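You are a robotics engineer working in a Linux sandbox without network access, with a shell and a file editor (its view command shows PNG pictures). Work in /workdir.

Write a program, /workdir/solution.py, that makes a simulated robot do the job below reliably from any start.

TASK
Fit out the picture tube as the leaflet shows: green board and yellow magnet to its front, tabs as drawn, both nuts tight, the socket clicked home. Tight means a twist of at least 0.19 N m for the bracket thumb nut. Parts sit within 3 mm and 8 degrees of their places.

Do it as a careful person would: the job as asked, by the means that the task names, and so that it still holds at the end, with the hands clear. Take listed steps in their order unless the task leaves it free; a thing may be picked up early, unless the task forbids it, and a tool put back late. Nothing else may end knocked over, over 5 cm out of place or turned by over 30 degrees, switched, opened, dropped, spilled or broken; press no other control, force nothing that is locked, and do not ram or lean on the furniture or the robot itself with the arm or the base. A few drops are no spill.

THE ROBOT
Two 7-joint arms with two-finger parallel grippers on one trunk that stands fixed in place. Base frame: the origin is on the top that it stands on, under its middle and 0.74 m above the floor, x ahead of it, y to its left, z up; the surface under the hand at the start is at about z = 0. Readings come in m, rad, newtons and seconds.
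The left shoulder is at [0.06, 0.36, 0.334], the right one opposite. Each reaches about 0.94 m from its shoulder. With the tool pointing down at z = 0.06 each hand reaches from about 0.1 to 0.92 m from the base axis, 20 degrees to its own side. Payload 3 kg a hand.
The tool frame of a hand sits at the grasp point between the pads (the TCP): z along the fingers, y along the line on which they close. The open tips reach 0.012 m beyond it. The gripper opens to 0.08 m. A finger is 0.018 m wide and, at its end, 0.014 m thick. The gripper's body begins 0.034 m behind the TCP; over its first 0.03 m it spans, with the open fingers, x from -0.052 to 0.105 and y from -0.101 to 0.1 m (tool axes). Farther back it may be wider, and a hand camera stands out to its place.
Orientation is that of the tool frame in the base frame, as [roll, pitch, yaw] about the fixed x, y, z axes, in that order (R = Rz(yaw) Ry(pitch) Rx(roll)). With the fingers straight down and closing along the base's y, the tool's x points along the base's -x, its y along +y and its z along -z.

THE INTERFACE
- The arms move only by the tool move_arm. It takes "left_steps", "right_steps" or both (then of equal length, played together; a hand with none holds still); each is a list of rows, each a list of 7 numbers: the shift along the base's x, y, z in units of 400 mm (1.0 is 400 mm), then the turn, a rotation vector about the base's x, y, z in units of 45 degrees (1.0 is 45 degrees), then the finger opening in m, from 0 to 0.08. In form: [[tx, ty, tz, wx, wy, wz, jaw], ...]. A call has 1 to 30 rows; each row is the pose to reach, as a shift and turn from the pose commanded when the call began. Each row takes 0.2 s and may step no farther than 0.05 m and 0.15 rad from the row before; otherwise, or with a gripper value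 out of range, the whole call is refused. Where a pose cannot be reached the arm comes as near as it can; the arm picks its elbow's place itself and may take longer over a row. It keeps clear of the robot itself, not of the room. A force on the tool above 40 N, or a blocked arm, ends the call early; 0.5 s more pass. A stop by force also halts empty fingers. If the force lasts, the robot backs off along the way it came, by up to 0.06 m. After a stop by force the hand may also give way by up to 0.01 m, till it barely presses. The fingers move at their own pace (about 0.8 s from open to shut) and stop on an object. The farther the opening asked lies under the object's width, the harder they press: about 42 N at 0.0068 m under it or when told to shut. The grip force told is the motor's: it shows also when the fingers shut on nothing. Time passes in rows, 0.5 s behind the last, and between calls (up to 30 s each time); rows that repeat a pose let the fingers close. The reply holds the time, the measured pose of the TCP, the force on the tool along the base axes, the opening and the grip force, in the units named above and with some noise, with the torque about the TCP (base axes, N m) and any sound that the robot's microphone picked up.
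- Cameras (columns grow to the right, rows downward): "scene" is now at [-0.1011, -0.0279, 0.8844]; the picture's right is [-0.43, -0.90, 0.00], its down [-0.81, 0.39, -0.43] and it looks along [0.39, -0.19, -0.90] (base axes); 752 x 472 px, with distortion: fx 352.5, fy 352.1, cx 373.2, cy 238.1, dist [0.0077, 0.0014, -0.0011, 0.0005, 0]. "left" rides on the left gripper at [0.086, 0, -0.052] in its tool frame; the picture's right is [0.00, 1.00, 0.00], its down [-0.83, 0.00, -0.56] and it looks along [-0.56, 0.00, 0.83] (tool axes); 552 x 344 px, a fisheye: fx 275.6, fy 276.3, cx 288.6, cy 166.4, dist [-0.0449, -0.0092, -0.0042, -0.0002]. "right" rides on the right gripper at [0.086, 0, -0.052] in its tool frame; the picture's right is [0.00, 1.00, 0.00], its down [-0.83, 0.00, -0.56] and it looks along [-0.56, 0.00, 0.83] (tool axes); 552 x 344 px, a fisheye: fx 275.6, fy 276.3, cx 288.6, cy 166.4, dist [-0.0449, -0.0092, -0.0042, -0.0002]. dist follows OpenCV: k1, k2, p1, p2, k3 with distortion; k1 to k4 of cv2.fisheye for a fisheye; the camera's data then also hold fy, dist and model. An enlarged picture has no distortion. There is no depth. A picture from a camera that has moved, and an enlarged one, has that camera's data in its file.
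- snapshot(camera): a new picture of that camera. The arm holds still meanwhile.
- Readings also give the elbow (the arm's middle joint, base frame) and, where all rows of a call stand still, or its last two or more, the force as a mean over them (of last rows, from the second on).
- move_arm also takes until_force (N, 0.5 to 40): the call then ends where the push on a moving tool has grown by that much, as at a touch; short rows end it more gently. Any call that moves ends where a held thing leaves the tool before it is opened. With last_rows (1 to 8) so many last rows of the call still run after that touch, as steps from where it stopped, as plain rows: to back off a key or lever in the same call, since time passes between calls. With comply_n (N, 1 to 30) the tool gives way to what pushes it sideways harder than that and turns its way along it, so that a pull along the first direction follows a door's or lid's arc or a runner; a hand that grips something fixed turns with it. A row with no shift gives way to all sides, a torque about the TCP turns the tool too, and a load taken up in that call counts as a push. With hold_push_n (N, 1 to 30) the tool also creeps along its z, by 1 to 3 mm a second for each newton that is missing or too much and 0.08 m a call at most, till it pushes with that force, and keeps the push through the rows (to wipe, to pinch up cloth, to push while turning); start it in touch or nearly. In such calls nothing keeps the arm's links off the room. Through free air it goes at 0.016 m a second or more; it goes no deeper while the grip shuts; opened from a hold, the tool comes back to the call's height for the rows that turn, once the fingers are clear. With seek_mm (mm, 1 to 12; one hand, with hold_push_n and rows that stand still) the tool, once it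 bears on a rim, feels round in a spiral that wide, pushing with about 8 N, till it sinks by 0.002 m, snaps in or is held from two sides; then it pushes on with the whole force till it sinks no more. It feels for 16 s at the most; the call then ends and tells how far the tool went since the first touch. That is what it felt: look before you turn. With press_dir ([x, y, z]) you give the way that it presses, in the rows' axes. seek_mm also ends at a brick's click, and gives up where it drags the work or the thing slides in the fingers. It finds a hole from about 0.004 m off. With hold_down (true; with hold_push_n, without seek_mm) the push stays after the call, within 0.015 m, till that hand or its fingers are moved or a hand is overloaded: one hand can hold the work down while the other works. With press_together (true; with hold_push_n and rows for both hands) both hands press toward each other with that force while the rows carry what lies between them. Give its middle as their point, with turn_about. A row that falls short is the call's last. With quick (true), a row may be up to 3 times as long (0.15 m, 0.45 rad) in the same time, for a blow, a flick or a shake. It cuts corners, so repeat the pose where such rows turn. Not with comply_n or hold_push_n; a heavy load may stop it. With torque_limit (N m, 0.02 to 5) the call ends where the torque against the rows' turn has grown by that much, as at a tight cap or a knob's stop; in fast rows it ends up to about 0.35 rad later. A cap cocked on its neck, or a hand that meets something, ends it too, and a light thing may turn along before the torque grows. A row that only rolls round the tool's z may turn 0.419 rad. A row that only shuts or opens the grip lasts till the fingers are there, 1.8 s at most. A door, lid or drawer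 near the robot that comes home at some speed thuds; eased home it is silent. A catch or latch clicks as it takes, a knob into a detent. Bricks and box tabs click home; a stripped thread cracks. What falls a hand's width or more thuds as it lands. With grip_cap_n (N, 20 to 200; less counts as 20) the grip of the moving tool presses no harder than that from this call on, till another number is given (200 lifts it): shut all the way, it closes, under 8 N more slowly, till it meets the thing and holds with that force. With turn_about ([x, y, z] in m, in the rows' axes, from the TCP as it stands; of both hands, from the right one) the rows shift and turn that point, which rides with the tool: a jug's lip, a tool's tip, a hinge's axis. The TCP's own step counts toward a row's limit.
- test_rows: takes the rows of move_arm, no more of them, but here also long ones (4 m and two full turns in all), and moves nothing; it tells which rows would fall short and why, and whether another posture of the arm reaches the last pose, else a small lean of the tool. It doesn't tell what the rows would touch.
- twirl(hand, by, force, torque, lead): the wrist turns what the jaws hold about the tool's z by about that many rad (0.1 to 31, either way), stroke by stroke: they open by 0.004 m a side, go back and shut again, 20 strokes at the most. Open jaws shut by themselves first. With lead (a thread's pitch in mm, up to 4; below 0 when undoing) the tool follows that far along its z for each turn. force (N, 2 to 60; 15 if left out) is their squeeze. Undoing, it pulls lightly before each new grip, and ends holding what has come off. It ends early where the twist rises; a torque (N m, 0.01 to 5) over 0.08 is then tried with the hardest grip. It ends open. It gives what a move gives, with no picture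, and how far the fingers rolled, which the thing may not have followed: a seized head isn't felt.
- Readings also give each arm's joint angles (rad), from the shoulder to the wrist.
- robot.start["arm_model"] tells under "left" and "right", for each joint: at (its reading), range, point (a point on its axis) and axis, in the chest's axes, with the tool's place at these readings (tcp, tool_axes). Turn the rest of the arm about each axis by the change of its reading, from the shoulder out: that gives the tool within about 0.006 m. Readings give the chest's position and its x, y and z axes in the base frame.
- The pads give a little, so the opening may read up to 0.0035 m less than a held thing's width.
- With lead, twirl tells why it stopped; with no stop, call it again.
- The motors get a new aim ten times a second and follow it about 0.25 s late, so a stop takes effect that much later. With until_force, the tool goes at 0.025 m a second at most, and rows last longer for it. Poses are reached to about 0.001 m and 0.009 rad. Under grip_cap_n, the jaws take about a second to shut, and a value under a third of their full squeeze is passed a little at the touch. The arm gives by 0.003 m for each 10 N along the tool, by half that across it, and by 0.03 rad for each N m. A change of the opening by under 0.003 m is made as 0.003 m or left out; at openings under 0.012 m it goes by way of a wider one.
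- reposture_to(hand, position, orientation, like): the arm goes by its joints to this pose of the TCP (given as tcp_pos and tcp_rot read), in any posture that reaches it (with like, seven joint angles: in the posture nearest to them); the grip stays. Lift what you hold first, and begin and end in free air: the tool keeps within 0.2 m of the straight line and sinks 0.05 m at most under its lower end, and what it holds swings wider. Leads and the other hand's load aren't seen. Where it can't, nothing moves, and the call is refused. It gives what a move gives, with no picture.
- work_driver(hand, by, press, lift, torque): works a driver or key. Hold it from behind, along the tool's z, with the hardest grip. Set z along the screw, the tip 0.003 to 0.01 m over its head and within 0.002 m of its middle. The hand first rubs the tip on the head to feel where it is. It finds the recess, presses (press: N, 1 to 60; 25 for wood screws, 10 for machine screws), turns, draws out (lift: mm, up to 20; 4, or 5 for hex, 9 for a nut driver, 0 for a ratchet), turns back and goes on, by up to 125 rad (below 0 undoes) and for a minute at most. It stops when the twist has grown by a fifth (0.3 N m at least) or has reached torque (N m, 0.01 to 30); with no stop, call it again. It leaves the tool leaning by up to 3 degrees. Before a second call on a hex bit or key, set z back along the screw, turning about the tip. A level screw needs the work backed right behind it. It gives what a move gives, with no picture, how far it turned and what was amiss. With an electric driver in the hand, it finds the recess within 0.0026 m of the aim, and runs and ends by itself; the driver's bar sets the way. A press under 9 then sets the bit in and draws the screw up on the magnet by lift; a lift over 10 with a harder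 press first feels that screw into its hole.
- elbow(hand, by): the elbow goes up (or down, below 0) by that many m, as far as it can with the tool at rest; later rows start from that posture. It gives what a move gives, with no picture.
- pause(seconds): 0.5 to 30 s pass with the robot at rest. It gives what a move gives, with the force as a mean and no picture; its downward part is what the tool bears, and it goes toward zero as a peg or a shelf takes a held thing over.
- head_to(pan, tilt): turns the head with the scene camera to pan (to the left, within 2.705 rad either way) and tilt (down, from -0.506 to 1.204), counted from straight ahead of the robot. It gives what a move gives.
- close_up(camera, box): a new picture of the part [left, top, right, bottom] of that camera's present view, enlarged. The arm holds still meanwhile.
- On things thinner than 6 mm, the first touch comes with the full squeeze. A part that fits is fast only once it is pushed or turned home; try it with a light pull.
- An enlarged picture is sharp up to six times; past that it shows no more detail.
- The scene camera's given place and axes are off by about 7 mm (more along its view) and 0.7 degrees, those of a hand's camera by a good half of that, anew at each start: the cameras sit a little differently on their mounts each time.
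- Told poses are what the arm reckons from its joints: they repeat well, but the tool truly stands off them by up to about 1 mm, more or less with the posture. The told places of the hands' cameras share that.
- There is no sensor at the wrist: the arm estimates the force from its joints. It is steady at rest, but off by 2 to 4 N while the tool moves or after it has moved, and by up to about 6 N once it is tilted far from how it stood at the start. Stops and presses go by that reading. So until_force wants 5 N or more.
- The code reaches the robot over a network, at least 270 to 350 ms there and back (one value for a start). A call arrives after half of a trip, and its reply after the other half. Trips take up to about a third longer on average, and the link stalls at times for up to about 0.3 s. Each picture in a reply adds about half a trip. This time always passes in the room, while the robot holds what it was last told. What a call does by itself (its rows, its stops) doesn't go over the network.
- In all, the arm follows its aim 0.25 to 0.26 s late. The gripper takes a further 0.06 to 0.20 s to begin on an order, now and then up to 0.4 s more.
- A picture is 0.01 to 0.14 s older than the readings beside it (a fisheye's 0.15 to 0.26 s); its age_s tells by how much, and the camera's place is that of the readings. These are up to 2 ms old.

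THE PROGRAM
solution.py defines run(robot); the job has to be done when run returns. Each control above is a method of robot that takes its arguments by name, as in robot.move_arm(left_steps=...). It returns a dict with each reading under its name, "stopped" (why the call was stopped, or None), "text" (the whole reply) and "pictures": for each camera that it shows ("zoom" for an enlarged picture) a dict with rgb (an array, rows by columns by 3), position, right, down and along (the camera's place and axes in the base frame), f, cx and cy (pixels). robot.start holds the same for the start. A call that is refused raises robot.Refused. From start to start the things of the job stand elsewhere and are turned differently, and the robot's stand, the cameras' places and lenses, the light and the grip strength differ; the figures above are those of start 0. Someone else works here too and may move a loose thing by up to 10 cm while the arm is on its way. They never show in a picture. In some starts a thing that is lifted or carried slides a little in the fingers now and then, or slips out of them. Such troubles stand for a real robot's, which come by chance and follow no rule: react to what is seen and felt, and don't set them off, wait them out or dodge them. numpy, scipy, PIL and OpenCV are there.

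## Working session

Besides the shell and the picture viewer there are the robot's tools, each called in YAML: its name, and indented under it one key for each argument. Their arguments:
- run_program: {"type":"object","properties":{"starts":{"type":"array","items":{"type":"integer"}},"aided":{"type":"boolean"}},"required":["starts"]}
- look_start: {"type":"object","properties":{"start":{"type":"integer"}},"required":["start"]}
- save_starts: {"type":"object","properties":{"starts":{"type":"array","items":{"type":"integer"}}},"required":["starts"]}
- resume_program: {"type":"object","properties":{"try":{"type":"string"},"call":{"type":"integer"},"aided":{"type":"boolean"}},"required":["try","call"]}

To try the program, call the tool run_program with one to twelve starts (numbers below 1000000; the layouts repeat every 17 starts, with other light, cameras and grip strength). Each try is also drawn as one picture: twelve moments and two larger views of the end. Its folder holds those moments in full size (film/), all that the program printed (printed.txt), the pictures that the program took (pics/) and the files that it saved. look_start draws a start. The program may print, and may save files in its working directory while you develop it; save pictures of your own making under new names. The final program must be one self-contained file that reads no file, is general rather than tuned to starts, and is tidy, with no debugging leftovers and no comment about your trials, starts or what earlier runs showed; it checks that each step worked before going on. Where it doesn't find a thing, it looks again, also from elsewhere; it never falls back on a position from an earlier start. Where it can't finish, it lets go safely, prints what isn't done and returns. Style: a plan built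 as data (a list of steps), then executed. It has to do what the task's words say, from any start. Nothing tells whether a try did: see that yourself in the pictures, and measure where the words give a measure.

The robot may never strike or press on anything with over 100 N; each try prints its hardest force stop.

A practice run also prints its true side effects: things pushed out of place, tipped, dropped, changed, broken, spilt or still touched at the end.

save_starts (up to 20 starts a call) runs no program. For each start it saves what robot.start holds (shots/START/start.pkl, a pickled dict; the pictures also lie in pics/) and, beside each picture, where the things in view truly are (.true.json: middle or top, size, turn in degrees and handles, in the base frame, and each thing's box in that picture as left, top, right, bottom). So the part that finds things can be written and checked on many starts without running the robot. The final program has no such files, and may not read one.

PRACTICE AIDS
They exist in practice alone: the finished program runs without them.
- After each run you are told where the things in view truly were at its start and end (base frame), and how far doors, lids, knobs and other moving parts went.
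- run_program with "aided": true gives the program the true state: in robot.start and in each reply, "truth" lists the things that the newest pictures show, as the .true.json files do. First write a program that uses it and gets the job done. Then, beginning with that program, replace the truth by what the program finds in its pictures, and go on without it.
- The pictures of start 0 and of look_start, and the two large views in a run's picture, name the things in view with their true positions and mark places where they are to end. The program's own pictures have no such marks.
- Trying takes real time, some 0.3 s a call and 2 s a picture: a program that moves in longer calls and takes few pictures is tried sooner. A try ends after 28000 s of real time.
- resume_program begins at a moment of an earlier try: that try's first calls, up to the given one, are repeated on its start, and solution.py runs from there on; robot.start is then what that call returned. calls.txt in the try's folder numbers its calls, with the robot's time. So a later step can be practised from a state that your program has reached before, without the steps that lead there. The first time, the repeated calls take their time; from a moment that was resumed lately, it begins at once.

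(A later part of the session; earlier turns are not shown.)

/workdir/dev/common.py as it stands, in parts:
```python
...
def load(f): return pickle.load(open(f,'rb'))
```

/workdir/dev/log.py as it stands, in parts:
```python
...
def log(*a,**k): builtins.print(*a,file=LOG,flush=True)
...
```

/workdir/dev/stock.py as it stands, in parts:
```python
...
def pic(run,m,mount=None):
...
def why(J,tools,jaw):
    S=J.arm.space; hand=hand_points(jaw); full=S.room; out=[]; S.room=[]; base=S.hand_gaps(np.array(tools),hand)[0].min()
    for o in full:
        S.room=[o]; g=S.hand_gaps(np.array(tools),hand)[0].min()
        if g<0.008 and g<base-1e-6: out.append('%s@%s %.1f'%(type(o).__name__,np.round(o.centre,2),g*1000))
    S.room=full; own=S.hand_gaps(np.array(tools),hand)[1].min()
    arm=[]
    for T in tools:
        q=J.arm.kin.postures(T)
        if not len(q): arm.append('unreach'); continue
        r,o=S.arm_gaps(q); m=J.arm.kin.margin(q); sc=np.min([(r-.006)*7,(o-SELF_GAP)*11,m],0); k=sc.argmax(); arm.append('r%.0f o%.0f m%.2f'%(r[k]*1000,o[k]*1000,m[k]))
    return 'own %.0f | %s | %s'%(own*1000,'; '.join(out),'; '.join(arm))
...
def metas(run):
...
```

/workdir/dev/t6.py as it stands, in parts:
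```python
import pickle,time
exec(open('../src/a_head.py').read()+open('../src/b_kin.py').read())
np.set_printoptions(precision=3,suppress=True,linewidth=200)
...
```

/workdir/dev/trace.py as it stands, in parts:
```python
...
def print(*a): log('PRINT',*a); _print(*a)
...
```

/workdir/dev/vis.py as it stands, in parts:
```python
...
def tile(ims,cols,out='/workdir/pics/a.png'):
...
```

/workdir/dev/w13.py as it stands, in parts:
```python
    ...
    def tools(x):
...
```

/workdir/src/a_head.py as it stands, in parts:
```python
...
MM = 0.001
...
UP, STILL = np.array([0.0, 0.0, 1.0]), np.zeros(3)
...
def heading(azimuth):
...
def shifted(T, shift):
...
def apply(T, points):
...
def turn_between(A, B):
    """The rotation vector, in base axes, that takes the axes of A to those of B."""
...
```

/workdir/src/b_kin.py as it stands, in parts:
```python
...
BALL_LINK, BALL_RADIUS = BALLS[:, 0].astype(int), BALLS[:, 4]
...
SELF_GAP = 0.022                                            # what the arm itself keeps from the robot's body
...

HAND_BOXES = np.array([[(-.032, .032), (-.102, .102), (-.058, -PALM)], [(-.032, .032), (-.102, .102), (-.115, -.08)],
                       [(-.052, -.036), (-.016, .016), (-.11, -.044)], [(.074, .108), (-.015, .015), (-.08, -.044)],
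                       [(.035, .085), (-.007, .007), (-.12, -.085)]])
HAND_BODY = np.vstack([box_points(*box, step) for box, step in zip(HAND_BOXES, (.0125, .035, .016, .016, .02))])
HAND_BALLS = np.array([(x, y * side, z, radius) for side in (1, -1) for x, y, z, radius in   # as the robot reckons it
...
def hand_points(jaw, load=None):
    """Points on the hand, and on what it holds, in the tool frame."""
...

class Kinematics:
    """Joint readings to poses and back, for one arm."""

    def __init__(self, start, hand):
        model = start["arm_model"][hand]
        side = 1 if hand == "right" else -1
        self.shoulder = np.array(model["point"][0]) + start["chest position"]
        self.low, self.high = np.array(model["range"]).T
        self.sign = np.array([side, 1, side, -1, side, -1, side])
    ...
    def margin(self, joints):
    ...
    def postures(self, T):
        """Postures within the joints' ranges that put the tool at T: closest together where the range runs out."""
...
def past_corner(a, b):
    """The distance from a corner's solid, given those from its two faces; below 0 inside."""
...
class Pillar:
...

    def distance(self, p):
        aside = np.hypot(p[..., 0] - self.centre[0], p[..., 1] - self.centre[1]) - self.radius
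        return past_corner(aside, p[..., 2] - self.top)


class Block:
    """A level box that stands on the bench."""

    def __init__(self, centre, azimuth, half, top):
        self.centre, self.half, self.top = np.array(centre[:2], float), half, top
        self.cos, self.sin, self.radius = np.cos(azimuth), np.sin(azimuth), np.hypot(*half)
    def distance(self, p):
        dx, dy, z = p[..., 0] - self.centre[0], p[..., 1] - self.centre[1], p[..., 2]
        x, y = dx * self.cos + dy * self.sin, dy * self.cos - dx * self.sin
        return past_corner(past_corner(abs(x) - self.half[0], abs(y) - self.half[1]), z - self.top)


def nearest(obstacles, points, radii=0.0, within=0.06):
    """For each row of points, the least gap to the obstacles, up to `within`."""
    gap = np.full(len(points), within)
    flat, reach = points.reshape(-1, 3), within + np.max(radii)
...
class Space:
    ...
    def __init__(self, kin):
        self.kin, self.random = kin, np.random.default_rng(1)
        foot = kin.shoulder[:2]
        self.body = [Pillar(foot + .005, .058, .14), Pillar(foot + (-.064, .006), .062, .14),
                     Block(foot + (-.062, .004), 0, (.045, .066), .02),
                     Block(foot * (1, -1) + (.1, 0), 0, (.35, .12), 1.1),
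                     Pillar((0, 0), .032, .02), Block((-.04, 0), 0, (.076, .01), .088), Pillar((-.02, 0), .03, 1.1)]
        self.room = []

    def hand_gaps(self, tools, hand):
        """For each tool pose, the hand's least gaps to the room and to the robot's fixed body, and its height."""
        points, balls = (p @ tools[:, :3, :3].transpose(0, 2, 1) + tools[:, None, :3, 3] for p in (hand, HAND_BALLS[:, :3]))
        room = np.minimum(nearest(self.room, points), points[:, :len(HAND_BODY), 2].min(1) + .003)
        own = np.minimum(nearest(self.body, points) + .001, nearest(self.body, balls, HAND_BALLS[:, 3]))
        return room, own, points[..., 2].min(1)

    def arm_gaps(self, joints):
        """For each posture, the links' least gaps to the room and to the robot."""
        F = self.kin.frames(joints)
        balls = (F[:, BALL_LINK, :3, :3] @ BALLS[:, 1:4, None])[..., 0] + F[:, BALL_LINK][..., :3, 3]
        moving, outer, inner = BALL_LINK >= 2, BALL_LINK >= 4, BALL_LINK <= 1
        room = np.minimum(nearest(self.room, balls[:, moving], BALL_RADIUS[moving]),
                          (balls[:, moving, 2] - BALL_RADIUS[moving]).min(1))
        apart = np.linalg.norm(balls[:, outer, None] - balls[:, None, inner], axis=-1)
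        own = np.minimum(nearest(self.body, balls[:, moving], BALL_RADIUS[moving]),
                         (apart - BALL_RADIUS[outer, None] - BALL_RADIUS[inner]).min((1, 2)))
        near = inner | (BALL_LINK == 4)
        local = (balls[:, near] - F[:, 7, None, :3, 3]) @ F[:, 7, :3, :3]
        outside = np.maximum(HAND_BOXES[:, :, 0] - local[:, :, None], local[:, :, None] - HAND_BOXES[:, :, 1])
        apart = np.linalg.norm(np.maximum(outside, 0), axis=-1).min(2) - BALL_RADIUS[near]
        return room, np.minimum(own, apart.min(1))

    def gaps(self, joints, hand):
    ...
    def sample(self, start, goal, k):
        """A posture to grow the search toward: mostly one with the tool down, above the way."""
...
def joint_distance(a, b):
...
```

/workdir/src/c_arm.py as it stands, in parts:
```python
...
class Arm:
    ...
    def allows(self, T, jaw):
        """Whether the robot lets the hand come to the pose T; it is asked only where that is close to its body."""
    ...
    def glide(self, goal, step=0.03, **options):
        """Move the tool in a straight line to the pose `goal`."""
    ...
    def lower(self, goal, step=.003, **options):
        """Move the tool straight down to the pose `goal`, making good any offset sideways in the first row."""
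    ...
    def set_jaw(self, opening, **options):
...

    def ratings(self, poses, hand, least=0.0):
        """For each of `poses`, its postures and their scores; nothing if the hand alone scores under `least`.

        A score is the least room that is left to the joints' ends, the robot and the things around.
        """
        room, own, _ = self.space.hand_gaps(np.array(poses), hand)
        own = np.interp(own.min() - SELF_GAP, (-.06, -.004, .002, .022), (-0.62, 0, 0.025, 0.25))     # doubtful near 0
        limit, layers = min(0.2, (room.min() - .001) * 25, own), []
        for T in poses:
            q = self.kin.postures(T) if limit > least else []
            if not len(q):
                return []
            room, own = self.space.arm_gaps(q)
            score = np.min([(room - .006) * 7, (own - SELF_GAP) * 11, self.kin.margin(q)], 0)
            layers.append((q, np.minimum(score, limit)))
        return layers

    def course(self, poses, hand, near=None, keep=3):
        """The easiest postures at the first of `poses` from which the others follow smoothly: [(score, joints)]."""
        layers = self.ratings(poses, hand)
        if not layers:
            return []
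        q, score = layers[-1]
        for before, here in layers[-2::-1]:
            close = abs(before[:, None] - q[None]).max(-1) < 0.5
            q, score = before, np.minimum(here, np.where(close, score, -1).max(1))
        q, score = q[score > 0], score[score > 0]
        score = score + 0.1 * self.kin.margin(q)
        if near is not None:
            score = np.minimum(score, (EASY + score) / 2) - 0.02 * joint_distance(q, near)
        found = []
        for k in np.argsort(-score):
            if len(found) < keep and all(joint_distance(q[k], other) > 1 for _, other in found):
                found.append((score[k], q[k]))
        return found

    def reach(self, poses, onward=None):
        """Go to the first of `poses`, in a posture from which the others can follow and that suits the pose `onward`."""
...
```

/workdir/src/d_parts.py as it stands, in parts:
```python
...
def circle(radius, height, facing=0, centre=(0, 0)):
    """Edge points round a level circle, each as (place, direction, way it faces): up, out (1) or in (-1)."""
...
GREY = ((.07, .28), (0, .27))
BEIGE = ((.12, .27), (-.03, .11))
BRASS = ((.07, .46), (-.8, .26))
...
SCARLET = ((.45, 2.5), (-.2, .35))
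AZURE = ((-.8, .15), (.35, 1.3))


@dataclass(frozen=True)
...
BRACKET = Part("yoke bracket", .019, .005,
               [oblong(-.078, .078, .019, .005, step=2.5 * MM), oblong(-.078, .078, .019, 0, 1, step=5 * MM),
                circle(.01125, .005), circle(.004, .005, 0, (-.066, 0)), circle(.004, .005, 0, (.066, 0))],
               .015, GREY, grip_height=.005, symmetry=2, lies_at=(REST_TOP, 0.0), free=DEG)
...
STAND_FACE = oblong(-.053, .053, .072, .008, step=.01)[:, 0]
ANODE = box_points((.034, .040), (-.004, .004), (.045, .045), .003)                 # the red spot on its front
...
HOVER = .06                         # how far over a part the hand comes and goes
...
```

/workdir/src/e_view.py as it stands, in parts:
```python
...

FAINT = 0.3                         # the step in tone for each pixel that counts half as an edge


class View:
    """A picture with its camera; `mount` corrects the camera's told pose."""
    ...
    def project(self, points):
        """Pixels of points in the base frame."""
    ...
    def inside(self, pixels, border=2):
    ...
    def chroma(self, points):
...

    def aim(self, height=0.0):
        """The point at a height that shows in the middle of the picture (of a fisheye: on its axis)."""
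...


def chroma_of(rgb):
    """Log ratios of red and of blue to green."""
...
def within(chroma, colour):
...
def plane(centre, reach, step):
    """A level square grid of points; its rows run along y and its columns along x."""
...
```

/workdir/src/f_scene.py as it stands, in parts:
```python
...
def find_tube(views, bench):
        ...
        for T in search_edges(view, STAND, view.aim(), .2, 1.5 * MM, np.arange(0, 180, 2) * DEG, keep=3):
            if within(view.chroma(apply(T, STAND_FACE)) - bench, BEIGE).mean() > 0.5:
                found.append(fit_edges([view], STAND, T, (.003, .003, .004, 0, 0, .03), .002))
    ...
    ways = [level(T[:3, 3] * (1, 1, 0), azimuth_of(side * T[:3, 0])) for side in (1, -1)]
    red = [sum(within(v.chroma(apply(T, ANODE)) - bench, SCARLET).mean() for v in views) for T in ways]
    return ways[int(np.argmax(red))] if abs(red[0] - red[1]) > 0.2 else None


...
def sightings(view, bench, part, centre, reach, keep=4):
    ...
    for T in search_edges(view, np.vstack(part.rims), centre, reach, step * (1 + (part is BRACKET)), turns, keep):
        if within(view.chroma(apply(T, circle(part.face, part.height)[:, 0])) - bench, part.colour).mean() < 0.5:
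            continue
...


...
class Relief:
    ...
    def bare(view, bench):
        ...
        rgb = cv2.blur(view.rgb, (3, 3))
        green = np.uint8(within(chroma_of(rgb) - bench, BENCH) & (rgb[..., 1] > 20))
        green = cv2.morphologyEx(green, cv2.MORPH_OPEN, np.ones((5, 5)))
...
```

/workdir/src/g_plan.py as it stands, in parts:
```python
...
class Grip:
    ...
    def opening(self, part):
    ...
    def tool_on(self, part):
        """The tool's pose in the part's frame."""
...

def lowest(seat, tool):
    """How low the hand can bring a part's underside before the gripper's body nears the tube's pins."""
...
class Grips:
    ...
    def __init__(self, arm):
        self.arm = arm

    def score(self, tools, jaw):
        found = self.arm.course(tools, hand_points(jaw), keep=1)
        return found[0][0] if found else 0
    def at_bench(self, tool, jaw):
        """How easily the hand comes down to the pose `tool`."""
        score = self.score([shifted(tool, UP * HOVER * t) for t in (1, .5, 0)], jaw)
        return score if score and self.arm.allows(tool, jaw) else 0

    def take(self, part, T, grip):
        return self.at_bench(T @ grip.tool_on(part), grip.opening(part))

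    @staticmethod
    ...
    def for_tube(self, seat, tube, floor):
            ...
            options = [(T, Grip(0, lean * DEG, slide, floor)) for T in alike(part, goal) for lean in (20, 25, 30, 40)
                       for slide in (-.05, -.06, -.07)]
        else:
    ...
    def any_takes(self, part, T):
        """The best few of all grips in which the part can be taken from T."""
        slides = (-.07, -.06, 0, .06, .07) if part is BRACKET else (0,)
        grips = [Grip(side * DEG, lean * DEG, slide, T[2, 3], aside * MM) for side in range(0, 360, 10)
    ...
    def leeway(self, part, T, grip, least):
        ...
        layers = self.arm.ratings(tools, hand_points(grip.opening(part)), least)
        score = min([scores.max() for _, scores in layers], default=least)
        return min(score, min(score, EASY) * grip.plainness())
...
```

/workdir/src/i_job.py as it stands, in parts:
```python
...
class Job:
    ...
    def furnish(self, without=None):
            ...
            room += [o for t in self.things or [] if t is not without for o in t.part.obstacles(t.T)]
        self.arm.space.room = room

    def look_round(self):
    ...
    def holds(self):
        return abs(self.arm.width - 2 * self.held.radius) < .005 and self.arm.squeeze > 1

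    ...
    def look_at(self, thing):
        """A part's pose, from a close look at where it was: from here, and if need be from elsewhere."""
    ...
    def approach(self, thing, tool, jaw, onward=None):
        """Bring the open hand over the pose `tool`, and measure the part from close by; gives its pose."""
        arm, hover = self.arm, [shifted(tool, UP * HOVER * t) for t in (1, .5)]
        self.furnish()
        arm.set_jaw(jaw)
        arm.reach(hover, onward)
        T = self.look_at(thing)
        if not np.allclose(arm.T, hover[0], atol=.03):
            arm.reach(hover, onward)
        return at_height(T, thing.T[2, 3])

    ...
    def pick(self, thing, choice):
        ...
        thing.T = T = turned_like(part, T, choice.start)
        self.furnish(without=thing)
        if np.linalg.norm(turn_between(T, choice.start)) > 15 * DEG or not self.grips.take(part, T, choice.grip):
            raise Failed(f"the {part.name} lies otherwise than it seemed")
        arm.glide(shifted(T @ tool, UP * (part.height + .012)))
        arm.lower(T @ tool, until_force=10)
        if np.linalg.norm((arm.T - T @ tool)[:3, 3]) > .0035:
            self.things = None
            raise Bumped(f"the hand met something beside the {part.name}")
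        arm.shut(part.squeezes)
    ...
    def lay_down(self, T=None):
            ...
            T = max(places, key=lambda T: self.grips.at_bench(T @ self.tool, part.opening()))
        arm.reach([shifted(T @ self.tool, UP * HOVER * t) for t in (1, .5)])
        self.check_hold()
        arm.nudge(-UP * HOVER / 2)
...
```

```bash
cd /workdir; cat > dev/k1.py <<'E'
exec(open('/workdir/dev/stock.py').read())
rows=[]
for d in sorted(glob.glob('/workdir/shots/*/start.pkl'),key=lambda f:int(f.split('/')[-2])):
    n=int(d.split('/')[-2]); S=load(d); v=View(S['pictures']['right']); T=v.told
    g=plane(np.array([.35,-.35,0]),.35,.006).reshape(-1,3); g=g[(g[:,0]>.1)&(g[:,0]<.5)]; p=v.project(g); ok=v.inside(p)&(p[:,1]<250)&(abs(p[:,0]-288)<200)
    if ok.sum()<200: continue
    rgb=sample(cv2.blur(v.rgb,(3,3)),p[ok]); c=chroma_of(rgb); k=c[:,0]<np.percentile(c[:,0],30); b=np.median(c[k],0)
    noise=np.median(abs(sample(v.rgb-cv2.blur(v.rgb,(3,3)),p[ok])[k][:,1]))
    rows.append((n,*b,np.median(rgb[k][:,1]),(rgb.max(1)>250).mean()*100,noise))
R=np.array(rows); print(len(R)); print(np.percentile(R[:,1:],[0,5,25,50,75,95,100],axis=0))
for j,name in enumerate(['r','b','g','clip','noise']):
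    o=np.argsort(R[:,j+1]); print(name,'low',[(int(R[i,0]),round(R[i,j+1],2)) for i in o[:4]],'high',[(int(R[i,0]),round(R[i,j+1],2)) for i in o[-4:]])
E
python3 dev/k1.py | sed 's/np.float64//g'; for r in runs/062*; do python3 -c "
import pickle,sys;print(sys.argv[1][-2:],pickle.load(open(sys.argv[1]+'/state_4.pkl','rb'))['bench'].round(2),end='; ')" $r; done; echo; python3 - <<'E'
import re,glob,collections
W=collections.defaultdict(list)
for f in glob.glob('/workdir/runs/062*/log.txt'):
    name=None
    for l in open(f):
        if l.startswith('pick '): name=l[5:].split('(')[0]
        if l.startswith(('release','PRINT')): name=None
        m=re.search(r'repost.* w=([\d.]+) g=(\d+)',l)
        if m and name and int(m[2])>1: W[name].append(float(m[1]))
for k,v in W.items(): print(k,min(v),max(v))
E
```

```text
37
[[ -0.261  -0.254  84.094   0.      0.277]
 [ -0.235  -0.213  92.047   0.      0.33 ]
 [ -0.202  -0.192 104.174   0.      0.392]
 [ -0.174  -0.155 113.644   0.243   0.51 ]
 [ -0.154  -0.138 133.671   1.163   0.64 ]
 [ -0.123  -0.112 149.507   2.028   0.812]
 [ -0.096  -0.091 170.391   2.503   0.847]]
r low [(1001, (-0.26)), (1016, (-0.24)), (1005, (-0.24)), (12, (-0.22))] high [(9, (-0.13)), (1000, (-0.13)), (1015, (-0.11)), (1014, (-0.1))]
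b low [(1015, (-0.25)), (1014, (-0.22)), (3, (-0.21)), (1003, (-0.21))] high [(16, (-0.11)), (4, (-0.11)), (1008, (-0.1)), (1001, (-0.09))]
g low [(7, (84.09)), (12, (89.54)), (2, (92.68)), (1014, (96.77))] high [(1009, (145.63)), (14, (148.42)), (1000, (153.85)), (1017, (170.39))]
clip low [(0, (0.0)), (2, (0.0)), (6, (0.0)), (7, (0.0))] high [(4, (1.86)), (1006, (1.96)), (1001, (2.3)), (1017, (2.5))]
noise low [(1, (0.28)), (1012, (0.3)), (1015, (0.34)), (1014, (0.34))] high [(1018, (0.8)), (8, (0.81)), (10, (0.83)), (1009, (0.85))]
35 [-0.12 -0.21]; 36 [-0.21 -0.11]; 37 [-0.17 -0.2 ]; 38 [-0.02 -0.26]; 39 [-0.12 -0.22]; 40 [-0.17 -0.19]; 41 [-0.17 -0.15]; 42 [-0.12 -0.19]; 43 [-0.17 -0.19]; 47 [-0.16 -0.15]; 48 [-0.12 -0.15]; 50 [-0.21 -0.13]; 
rubber cushion ring 0.0394 0.0406
deflection yoke 0.0443 0.0459
yoke bracket 0.0372 0.0428
bracket thumb nut 0.0246 0.0252
red centring ring 0.0 0.0329
blue centring ring 0.0321 0.0332
focus magnet 0.0428 0.0441
ion trap 0.0272 0.0281
neck socket 0.0246 0.0251
```

```bash
cd /workdir; cat > dev/k2.py <<'E'
exec(open('/workdir/dev/stock.py').read())
import collections
D=collections.defaultdict(list)
for run in sorted(sum([glob.glob('/workdir/runs/%s*'%a) for a in sys.argv[1:]],[])):
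    try: M=metas(run); S=load(run+'/state_4.pkl')
    except Exception: continue
    tiles=[pic(run,m,S['mount']) for m in M[:19] if m['who']=='look_round' and 'zoom' in m['file']]
    for name,T in S['things']+[('stand',S['tube'])]:
        part=PARTS.get(name); pts=apply(T,circle(part.face,part.height)[:,0] if part else STAND_FACE)
        for v in tiles:
            if v.inside(v.project(pts)).all():
                rgb=sample(v.rgb,v.project(pts)); c=chroma_of(rgb)-S['bench']; D[name].append((run[-11:],*np.median(c,0),*np.median(rgb,0),within(c,part.colour if part else BEIGE).mean()))
for k,v in D.items():
    A=np.array([r[1:] for r in v]); clip=A[:,2:5].max(1)>245
    print(k,len(A),'clipped',clip.sum(),'| unclipped r',np.percentile(A[~clip,0],[0,2,50,98,100]).round(2),'b',np.percentile(A[~clip,1],[0,2,50,98,100]).round(2),'fails',(A[~clip,5]<.5).sum())
    for r in [r for r in v if r[-1]<.5][:5]: print('      ',r[0],np.round(r[1:],2))
E
python3 dev/k2.py 062 048
```

```text
yoke bracket 88 clipped 57 | unclipped r [0.12 0.13 0.16 0.21 0.21] b [0.11 0.11 0.15 0.21 0.21] fails 0
focus magnet 73 clipped 36 | unclipped r [0.12 0.13 0.15 0.21 0.21] b [0.11 0.11 0.12 0.22 0.22] fails 0
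red centring ring 75 clipped 0 | unclipped r [0.15 0.16 0.9  1.23 1.27] b [0.08 0.08 0.13 0.15 0.15] fails 3
       /048_start4 [ 0.15  0.15 59.44 60.34 63.65  0.  ]
       062_start43 [ 0.16  0.14 62.04 63.85 61.15  0.39]
       062_start47 [  0.15   0.14 212.4  183.66 178.8    0.31]
rubber cushion ring 73 clipped 0 | unclipped r [0.15 0.68 0.72 0.75 0.77] b [-0.1  -0.1  -0.07 -0.05  0.14] fails 1
       062_start40 [  0.15   0.14 155.    89.97  70.41   0.22]
blue centring ring 75 clipped 0 | unclipped r [-0.37 -0.3  -0.13  0.01  0.02] b [0.37 0.45 0.63 0.75 0.79] fails 0
bracket thumb nut 159 clipped 81 | unclipped r [0.12 0.13 0.26 0.3  0.31] b [-0.41 -0.4  -0.32  0.2   0.22] fails 0
       062_start38 [  0.04  -0.07 255.   250.91 179.81   0.  ]
       062_start38 [  0.02  -0.14 254.75 254.77 170.06   0.  ]
       062_start38 [  0.02   0.26 254.97 254.95 254.16   0.  ]
       062_start38 [  0.02  -0.17 254.94 254.5  164.56   0.  ]
       062_start38 [  0.04  -0.3  254.88 249.56 140.56   0.33]
deflection yoke 62 clipped 15 | unclipped r [0.15 0.16 0.18 0.19 0.19] b [0.09 0.09 0.1  0.12 0.12] fails 0
       062_start38 [  0.02   0.12 254.94 254.22 220.53   0.  ]
ion trap 78 clipped 23 | unclipped r [0.08 0.08 0.2  0.29 0.3 ] b [-0.36 -0.35 -0.16  0.13  0.15] fails 0
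neck socket 73 clipped 0 | unclipped r [0.14 0.15 0.55 0.77 0.8 ] b [-0.35 -0.3  -0.06  0.14  0.15] fails 3
       /048_start0 [ 0.15  0.14 56.93 55.72 52.76  0.  ]
       /048_start1 [ 0.14  0.15 84.81 85.25 84.8   0.  ]
       062_start35 [ 0.14  0.14 81.78 79.94 74.42  0.  ]
stand 66 clipped 1 | unclipped r [0.17 0.17 0.19 0.2  0.2 ] b [0.04 0.04 0.05 0.06 0.06] fails 0
```

```bash
cd /workdir; python3 - <<'E'
def sub(p,*pairs):
    s=open(p).read()
    for a,b in pairs:
        assert s.count(a)==1,(p,a,s.count(a))
        s=s.replace(a,b)
    open(p,'w').write(s)
sub('src/e_view.py',
('''FAINT = 0.3                         # the step in tone for each pixel that counts half as an edge
''','''FAINT = 0.3                         # the step in tone for each pixel that counts half as an edge
GLARE = 235                         # where green is brighter than this, the colour is washed out
'''),
('''    def aim(self, height=0.0):''','''    def shows(self, points, bench, colour):
        """The share of the points that show in a colour; a pale one may also be washed out."""
        rgb = sample(self.rgb, self.project(points))
        return (within(chroma_of(rgb) - bench, colour) | (rgb[..., 1] > GLARE) & (colour in PALE)).mean()

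    def aim(self, height=0.0):'''))
sub('src/d_parts.py',('''AZURE = ((-.8, .15), (.35, 1.3))
''','''AZURE = ((-.8, .15), (.35, 1.3))
PALE = (GREY, BEIGE, BRASS)
'''))
sub('src/f_scene.py',
("if within(view.chroma(apply(T, STAND_FACE)) - bench, BEIGE).mean() > 0.5:","if view.shows(apply(T, STAND_FACE), bench, BEIGE) > 0.5:"),
("sum(within(v.chroma(apply(T, ANODE)) - bench, SCARLET).mean() for v in views)","sum(v.shows(apply(T, ANODE), bench, SCARLET) for v in views)"),
("if within(view.chroma(apply(T, circle(part.face, part.height)[:, 0])) - bench, part.colour).mean() < 0.5:","if view.shows(apply(T, circle(part.face, part.height)[:, 0]), bench, part.colour) < 0.5:"),
("BENCH) & (rgb[..., 1] > 20))","BENCH) & (rgb[..., 1] > 20) & (rgb[..., 1] < GLARE))"),
('''    def distance(self, p):
        if self.field is None:''','''    def corners(self):
        return np.empty((0, 3))

    def distance(self, p):
        if self.field is None:'''))
sub('src/b_kin.py',
("[(-.032, .032), (-.102, .102), (-.115, -.08)],","[(-.032, .032), (-.102, .102), (-.115, -.07)],"),
("(.0125, .035, .016, .016, .02)","(.0125, .025, .016, .016, .02)"),
('''class Kinematics:''','''def from_hand(tools, points):
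    """For each tool pose, the distances of some points from the gripper's body."""
    local = ((points - tools[:, None, :3, 3]) @ tools[:, :3, :3])[:, :, None]
    outside = np.maximum(HAND_BOXES[:, :, 0] - local, local - HAND_BOXES[:, :, 1])
    return np.linalg.norm(np.maximum(outside, 0), axis=-1).min(2)


class Kinematics:'''),
('''        return past_corner(aside, p[..., 2] - self.top)
''','''        return past_corner(aside, p[..., 2] - self.top)

    def corners(self):
        """Points round its top and, where it is slender, also farther down."""
        drops = (0, .015, .03) if self.top > 8 * self.radius else (0,)
        return np.array([heading(k * np.pi / 3) * self.radius + (*self.centre, self.top - drop)
                         for k in range(6) for drop in drops])
'''),
('''        return past_corner(past_corner(abs(x) - self.half[0], abs(y) - self.half[1]), z - self.top)
''','''        return past_corner(past_corner(abs(x) - self.half[0], abs(y) - self.half[1]), z - self.top)

    def corners(self):
        return np.array([(*self.centre + (x * self.cos - y * self.sin, x * self.sin + y * self.cos), self.top)
                         for x, y in np.multiply(self.half, list(product((-1, 1), repeat=2)))])
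'''),
('''        self.room = []

''','''        self.room, self.corners = [], np.empty((0, 3))

    def furnish(self, room):
        self.room, self.corners = room, np.vstack([o.corners() for o in room])

'''),
('''        room = np.minimum(nearest(self.room, points), points[:, :len(HAND_BODY), 2].min(1) + .003)
''','''        near = np.all((self.corners > points.min((0, 1)) - .02) & (self.corners < points.max((0, 1)) + .02), 1)
        room = np.min([nearest(self.room, points), from_hand(tools, self.corners[near]).min(1, initial=1),
                       points[:, :len(HAND_BODY), 2].min(1) + .003], 0)
'''),
('''        local = (balls[:, near] - F[:, 7, None, :3, 3]) @ F[:, 7, :3, :3]
        outside = np.maximum(HAND_BOXES[:, :, 0] - local[:, :, None], local[:, :, None] - HAND_BOXES[:, :, 1])
        apart = np.linalg.norm(np.maximum(outside, 0), axis=-1).min(2) - BALL_RADIUS[near]
        return room, np.minimum(own, apart.min(1))
''','''        return room, np.minimum(own, (from_hand(F[:, 7], balls[:, near]) - BALL_RADIUS[near]).min(1))
'''))
s=open('src/c_arm.py').read()
old=s[s.index('    def ratings(self'):s.index('        q, score = q[score > 0], score[score > 0]')]
sub('src/c_arm.py',(old,'''    def ratings(self, poses, hand, least=0.0):
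        """For each of `poses`, its postures and two scores for each; nothing if the hand alone scores under `least`.

        The first score is the least room that is left to the joints' ends and the robot, the second to the things around.
        """
        room, own, _ = self.space.hand_gaps(np.array(poses), hand)
        own = np.interp(own.min() - SELF_GAP, (-.06, -.004, .002, .022), (-0.62, 0, 0.025, 0.25))     # doubtful near 0
        limit, layers = min(0.2, (room.min() - .001) * 25, own), []
        for T in poses:
            q = self.kin.postures(T) if limit > least else []
            if not len(q):
                return []
            room, own = self.space.arm_gaps(q)
            layers.append((q, np.minimum((own - SELF_GAP) * 11, self.kin.margin(q)), np.minimum((room - .006) * 7, limit)))
        return layers

    def course(self, poses, hand, near=None, keep=3):
        """The easiest postures at the first of `poses` from which the others follow smoothly: [(score, joints)].

        On the way the arm shifts its elbow for the sake of its joints and the robot, but not for the things around.
        """
        layers = self.ratings(poses, hand)
        if not layers:
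            return []
        q, inner, outer = layers[-1]
        for before, own, room in layers[-2::-1]:
            close, next_one = abs(before[:, None] - q).max(-1) < 0.5, joint_distance(before[:, None], q).argmin(1)
            q, inner, outer = before, np.minimum(own, np.where(close, inner, -1).max(1)), np.minimum(room, outer[next_one])
        score = np.minimum(inner, outer)
'''))
sub('src/g_plan.py',
("score = min([scores.max() for _, scores in layers], default=least)","score = min([np.minimum(own, room).max() for _, own, room in layers], default=least)"),
('''        self.arm = arm

''','''        self.arm = arm
        self.shunned = []           # poses at which the hand has met something

'''),
('''        score = self.score([shifted(tool, UP * HOVER * t) for t in (1, .5, 0)], jaw)
        return score if score and self.arm.allows(tool, jaw) else 0

    def take(self, part, T, grip):
        return self.at_bench(T @ grip.tool_on(part), grip.opening(part))
''','''        if any(np.all(abs(tool - T) < (0.4, 0.4, 0.4, .02)) for T in self.shunned):
            return 0
        score = self.score(way_down(tool), jaw)
        return score if score and self.arm.allows(tool, jaw) else 0

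    def take(self, part, T, grip):
        """How easily the hand takes a part, and nothing else with it."""
        tool = T @ grip.tool_on(part)
        score = self.at_bench(tool, grip.opening(part))
        return score if score and self.arm.space.hand_gaps(tool[None], hand_points(2 * part.radius))[0][0] > MM else 0
'''),
('''def lowest(seat, tool):''','''def way_down(tool):
    return [shifted(tool, UP * HOVER * t) for t in (1, .5, 0)]


def lowest(seat, tool):'''),
("for slide in (-.05, -.06, -.07)]","for slide in (-.06, -.066, -.072)]"),
("slides = (-.07, -.06, 0, .06, .07) if part is BRACKET else (0,)","slides = (-.07, -.062, .062, .07) + (0,) * int(T[2, 3] == 0) if part is BRACKET else (0,)"),
)
sub('src/i_job.py',
("        self.arm.space.room = room\n","        self.arm.space.furnish(room)\n"),
('''        arm, hover = self.arm, [shifted(tool, UP * HOVER * t) for t in (1, .5)]
        self.furnish()
        arm.set_jaw(jaw)
        arm.reach(hover, onward)
        T = self.look_at(thing)
        if not np.allclose(arm.T, hover[0], atol=.03):
            arm.reach(hover, onward)
''','''        arm, way = self.arm, way_down(tool)
        self.furnish(without=thing)
        arm.set_jaw(jaw)
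        arm.reach(way, onward)
        T = self.look_at(thing)
        if not np.allclose(arm.T, way[0], atol=.03):
            arm.reach(way, onward)
'''),
('''        self.furnish(without=thing)
        if np.linalg.norm(turn_between(T, choice.start))''','''        if np.linalg.norm(turn_between(T, choice.start))'''),
('''        arm.glide(shifted(T @ tool, UP * (part.height + .012)))
        arm.lower(T @ tool, until_force=10)
        if np.linalg.norm((arm.T - T @ tool)[:3, 3]) > .0035:
            self.things = None
''','''        arm.glide(shifted(T @ tool, UP * (part.height + .012)), until_force=15)
        arm.lower(T @ tool, until_force=10)
        if np.linalg.norm((arm.T - T @ tool)[:3, 3]) > .0035:
            self.things = None
            self.grips.shunned.append(T @ tool)
'''),
("        return abs(self.arm.width - 2 * self.held.radius) < .005 and self.arm.squeeze > 1","        return -.005 < self.arm.width - 2 * self.held.radius < .002 and self.arm.squeeze > 1"),
("        arm.reach([shifted(T @ self.tool, UP * HOVER * t) for t in (1, .5)])\n","        arm.reach(way_down(T @ self.tool))\n"),
)
E
sed -i 's/S.room=\[\];/S.furnish([WALL]);/; s/S.room=\[o\];/S.furnish([WALL,o]);/; s/S.room=full;/S.furnish(full);/' dev/stock.py
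export OMP_NUM_THREADS=1; (timeout 570 python3 -u dev/sim.py 0 1 2 3 4 5 6 7 > /tmp/w1a.txt 2>&1 &) ; timeout 570 python3 -u dev/sim.py 8 9 10 11 12 13 14 15 16 > /tmp/w1b.txt 2>&1; sleep 60; cat /tmp/w1a.txt; echo; cat /tmp/w1b.txt
```

```text
0 n=12 L=6.4 bad=0 36s [] []
1 n=12 L=6.6 bad=0 66s ['sock L1.2 x0.26 z0.43'] []
2 n=14 L=7.8 bad=0 64s ['brac L1.2 x0.16 z0.32'] ["the arm can't get there"]
3 n=12 L=7.1 bad=0 37s ['nut L1.0 x0.16 z0.25', 'ring L1.1 x0.07 z0.20'] []
4 n=11 L=5.2 bad=1 61s [] []
5 n=14 L=7.1 bad=0 39s ['yoke L1.2 x0.13 z0.32'] []

8 n=13 L=6.8 bad=0 75s ['brac L0.9 x0.26 z0.41'] []
9 n=13 L=6.2 bad=0 24s [] []
10 n=12 L=5.4 bad=0 18s [] []
11 n=11 L=5.6 bad=0 18s [] []
12 n=11 L=6.0 bad=0 17s ['ring L1.0 x0.05 z0.33'] []
13 n=12 L=6.3 bad=0 57s ['ring L0.9 x0.02 z0.35', 'brac L0.9 x0.12 z0.33'] ["the arm can't get there"]
14 n=12 L=6.1 bad=0 21s [] []
15 n=11 L=5.5 bad=0 19s ['brac L1.2 x0.15 z0.33'] []
16 n=11 L=5.4 bad=0 16s [] []
```

```bash
cd /workdir; cat /tmp/w1a.txt | tail -2; cat > /tmp/d.py <<'E'
exec(open('/workdir/dev/stock.py').read())
run='/workdir/runs/062_start40'; M=metas(run); print(M[-1]['truth']['red centring ring']); ims=[]
for m in M:
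    if m['who']=='look_at' and m['n']>430: ims.append(cv2.resize(pic(run,m).rgb,(400,400)))
run='/workdir/runs/042_start9'; M=metas(run)
for m in M:
    if m['n']>150 and 'zoom' in m['file'] and len(ims)<8:
        v=pic(run,m); p=v.project(np.array([.272,-.541,.013]))
        if v.inside(p,50): ims.append(cv2.resize(v.rgb[int(p[1])-50:int(p[1])+50,int(p[0])-50:int(p[0])+50],(400,400),interpolation=cv2.INTER_CUBIC))
tile(ims,4)
E
python3 /tmp/d.py
```

```text
4 n=11 L=5.2 bad=1 61s [] []
5 n=14 L=7.1 bad=0 39s ['yoke L1.2 x0.13 z0.32'] []
{'name': 'red centring ring', 'centre': [0.39, -0.283, 0.009], 'size': [0.034, 0.048, 0.008], 'yaw': -109.0, 'tilt': 23, 'foot_top_z': [-0.004, 0.023]}
```

View /workdir/pics/a.png

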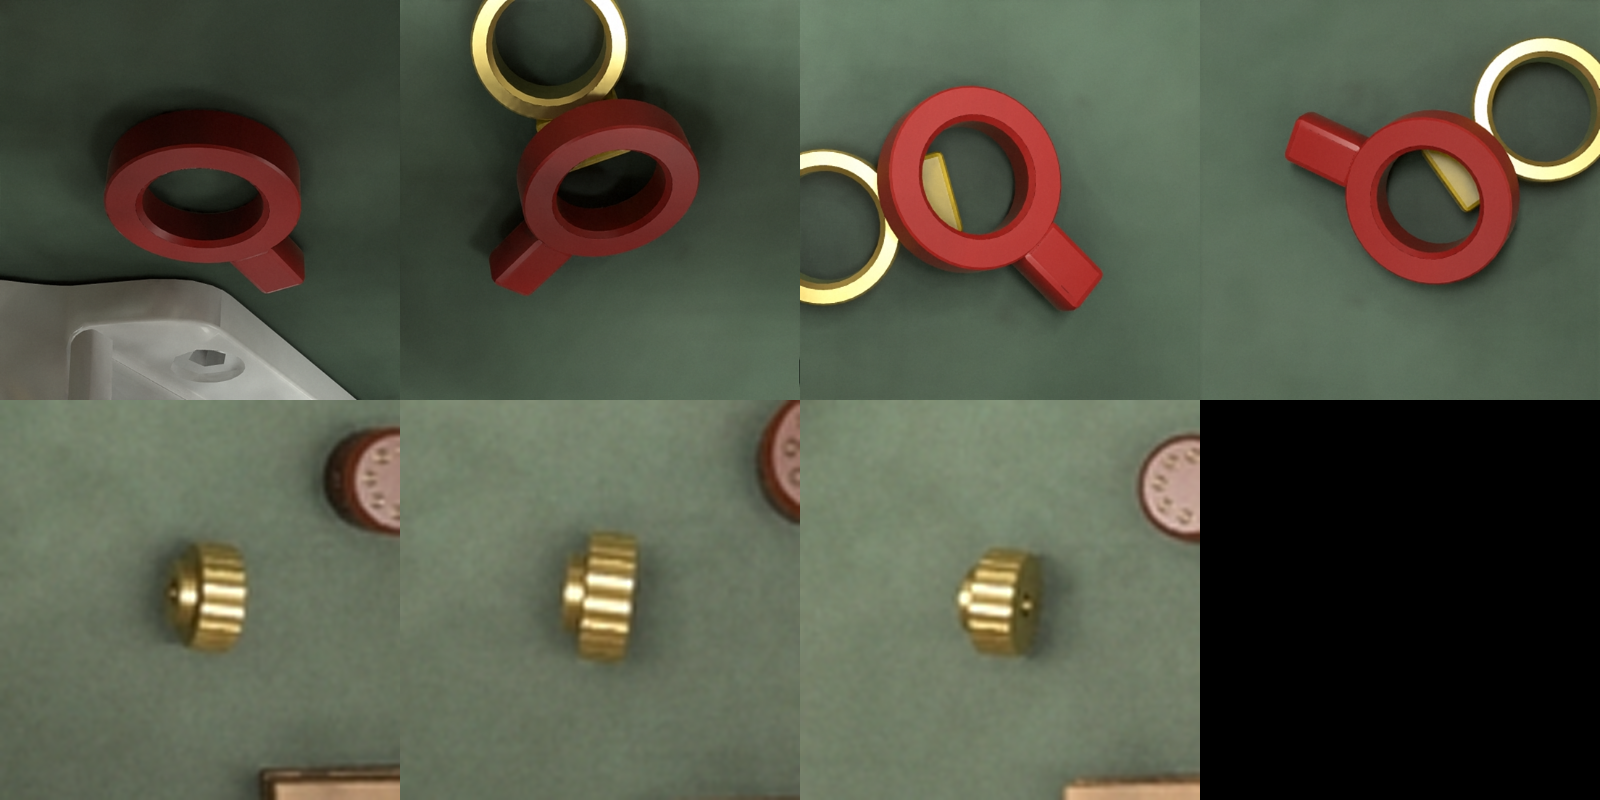

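```bash
cd /workdir; wc -l src/*; ls dev; ls runs | tail -5; cat dev/mk.sh
```

```text
   74 src/a_head.py
  292 src/b_kin.py
  175 src/c_arm.py
  146 src/d_parts.py
  190 src/e_view.py
  147 src/f_scene.py
  243 src/g_plan.py
   30 src/h_eye.py
  502 src/i_job.py
   41 src/y_plan.py
 1840 total
aik.py
am.py
base0.py
c1.py
cal.pkl
common.py
e1.py
e2.py
e3.py
first4.py
k1.py
k2.py
kin.py
l1.py
lg.sh
log.py
mk.sh
mkres.py
mont.py
n1.py
noses.pkl
p1.py
p2.py
p3.py
p4.py
p5.py
probe_rows.pkl
proto.py
r1.py
r2.py
r3.py
r4.py
rect.py
res.py
shapes.py
sim.py
stock.py
stock_17.pkl
stock_18.pkl
stock_19.pkl
stock_20.pkl
stock_21.pkl
stock_22.pkl
stock_23.pkl
stock_24.pkl
stock_25.pkl
stock_26.pkl
stock_27.pkl
stock_28.pkl
stock_29.pkl
stock_30.pkl
stock_33.pkl
t1.py
t10.py
t11.py
t12.py
t13.py
t2.py
t3.py
t4.py
t5.py
t6.py
t7.py
t8.py
t9.py
trace.py
v1.py
v10.py
v11.py
v12.py
v12b.py
v13.py
v14.py
v15.py
v16.py
v17.py
v2.py
v3.py
v4.py
v5.py
v6.py
v7.py
v8.py
v9.py
vis.py
vm.py
w1.py
w10.py
w11.py
w12.py
w13.py
w14.py
w15.py
w16.py
w17.py
w2.py
w3.py
w4.py
w5.py
w6.py
w7.py
w8.py
w9.py
x1.py
x2.py
062_start42
062_start43
062_start47
062_start48
062_start50
#!/bin/bash
# mk.sh extra files... -> solution.py
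cd /workdir; cat src/[a-y]_*.py "$@" > solution.py; python3 -c "import ast;ast.parse(open('/workdir/solution.py').read())"
```

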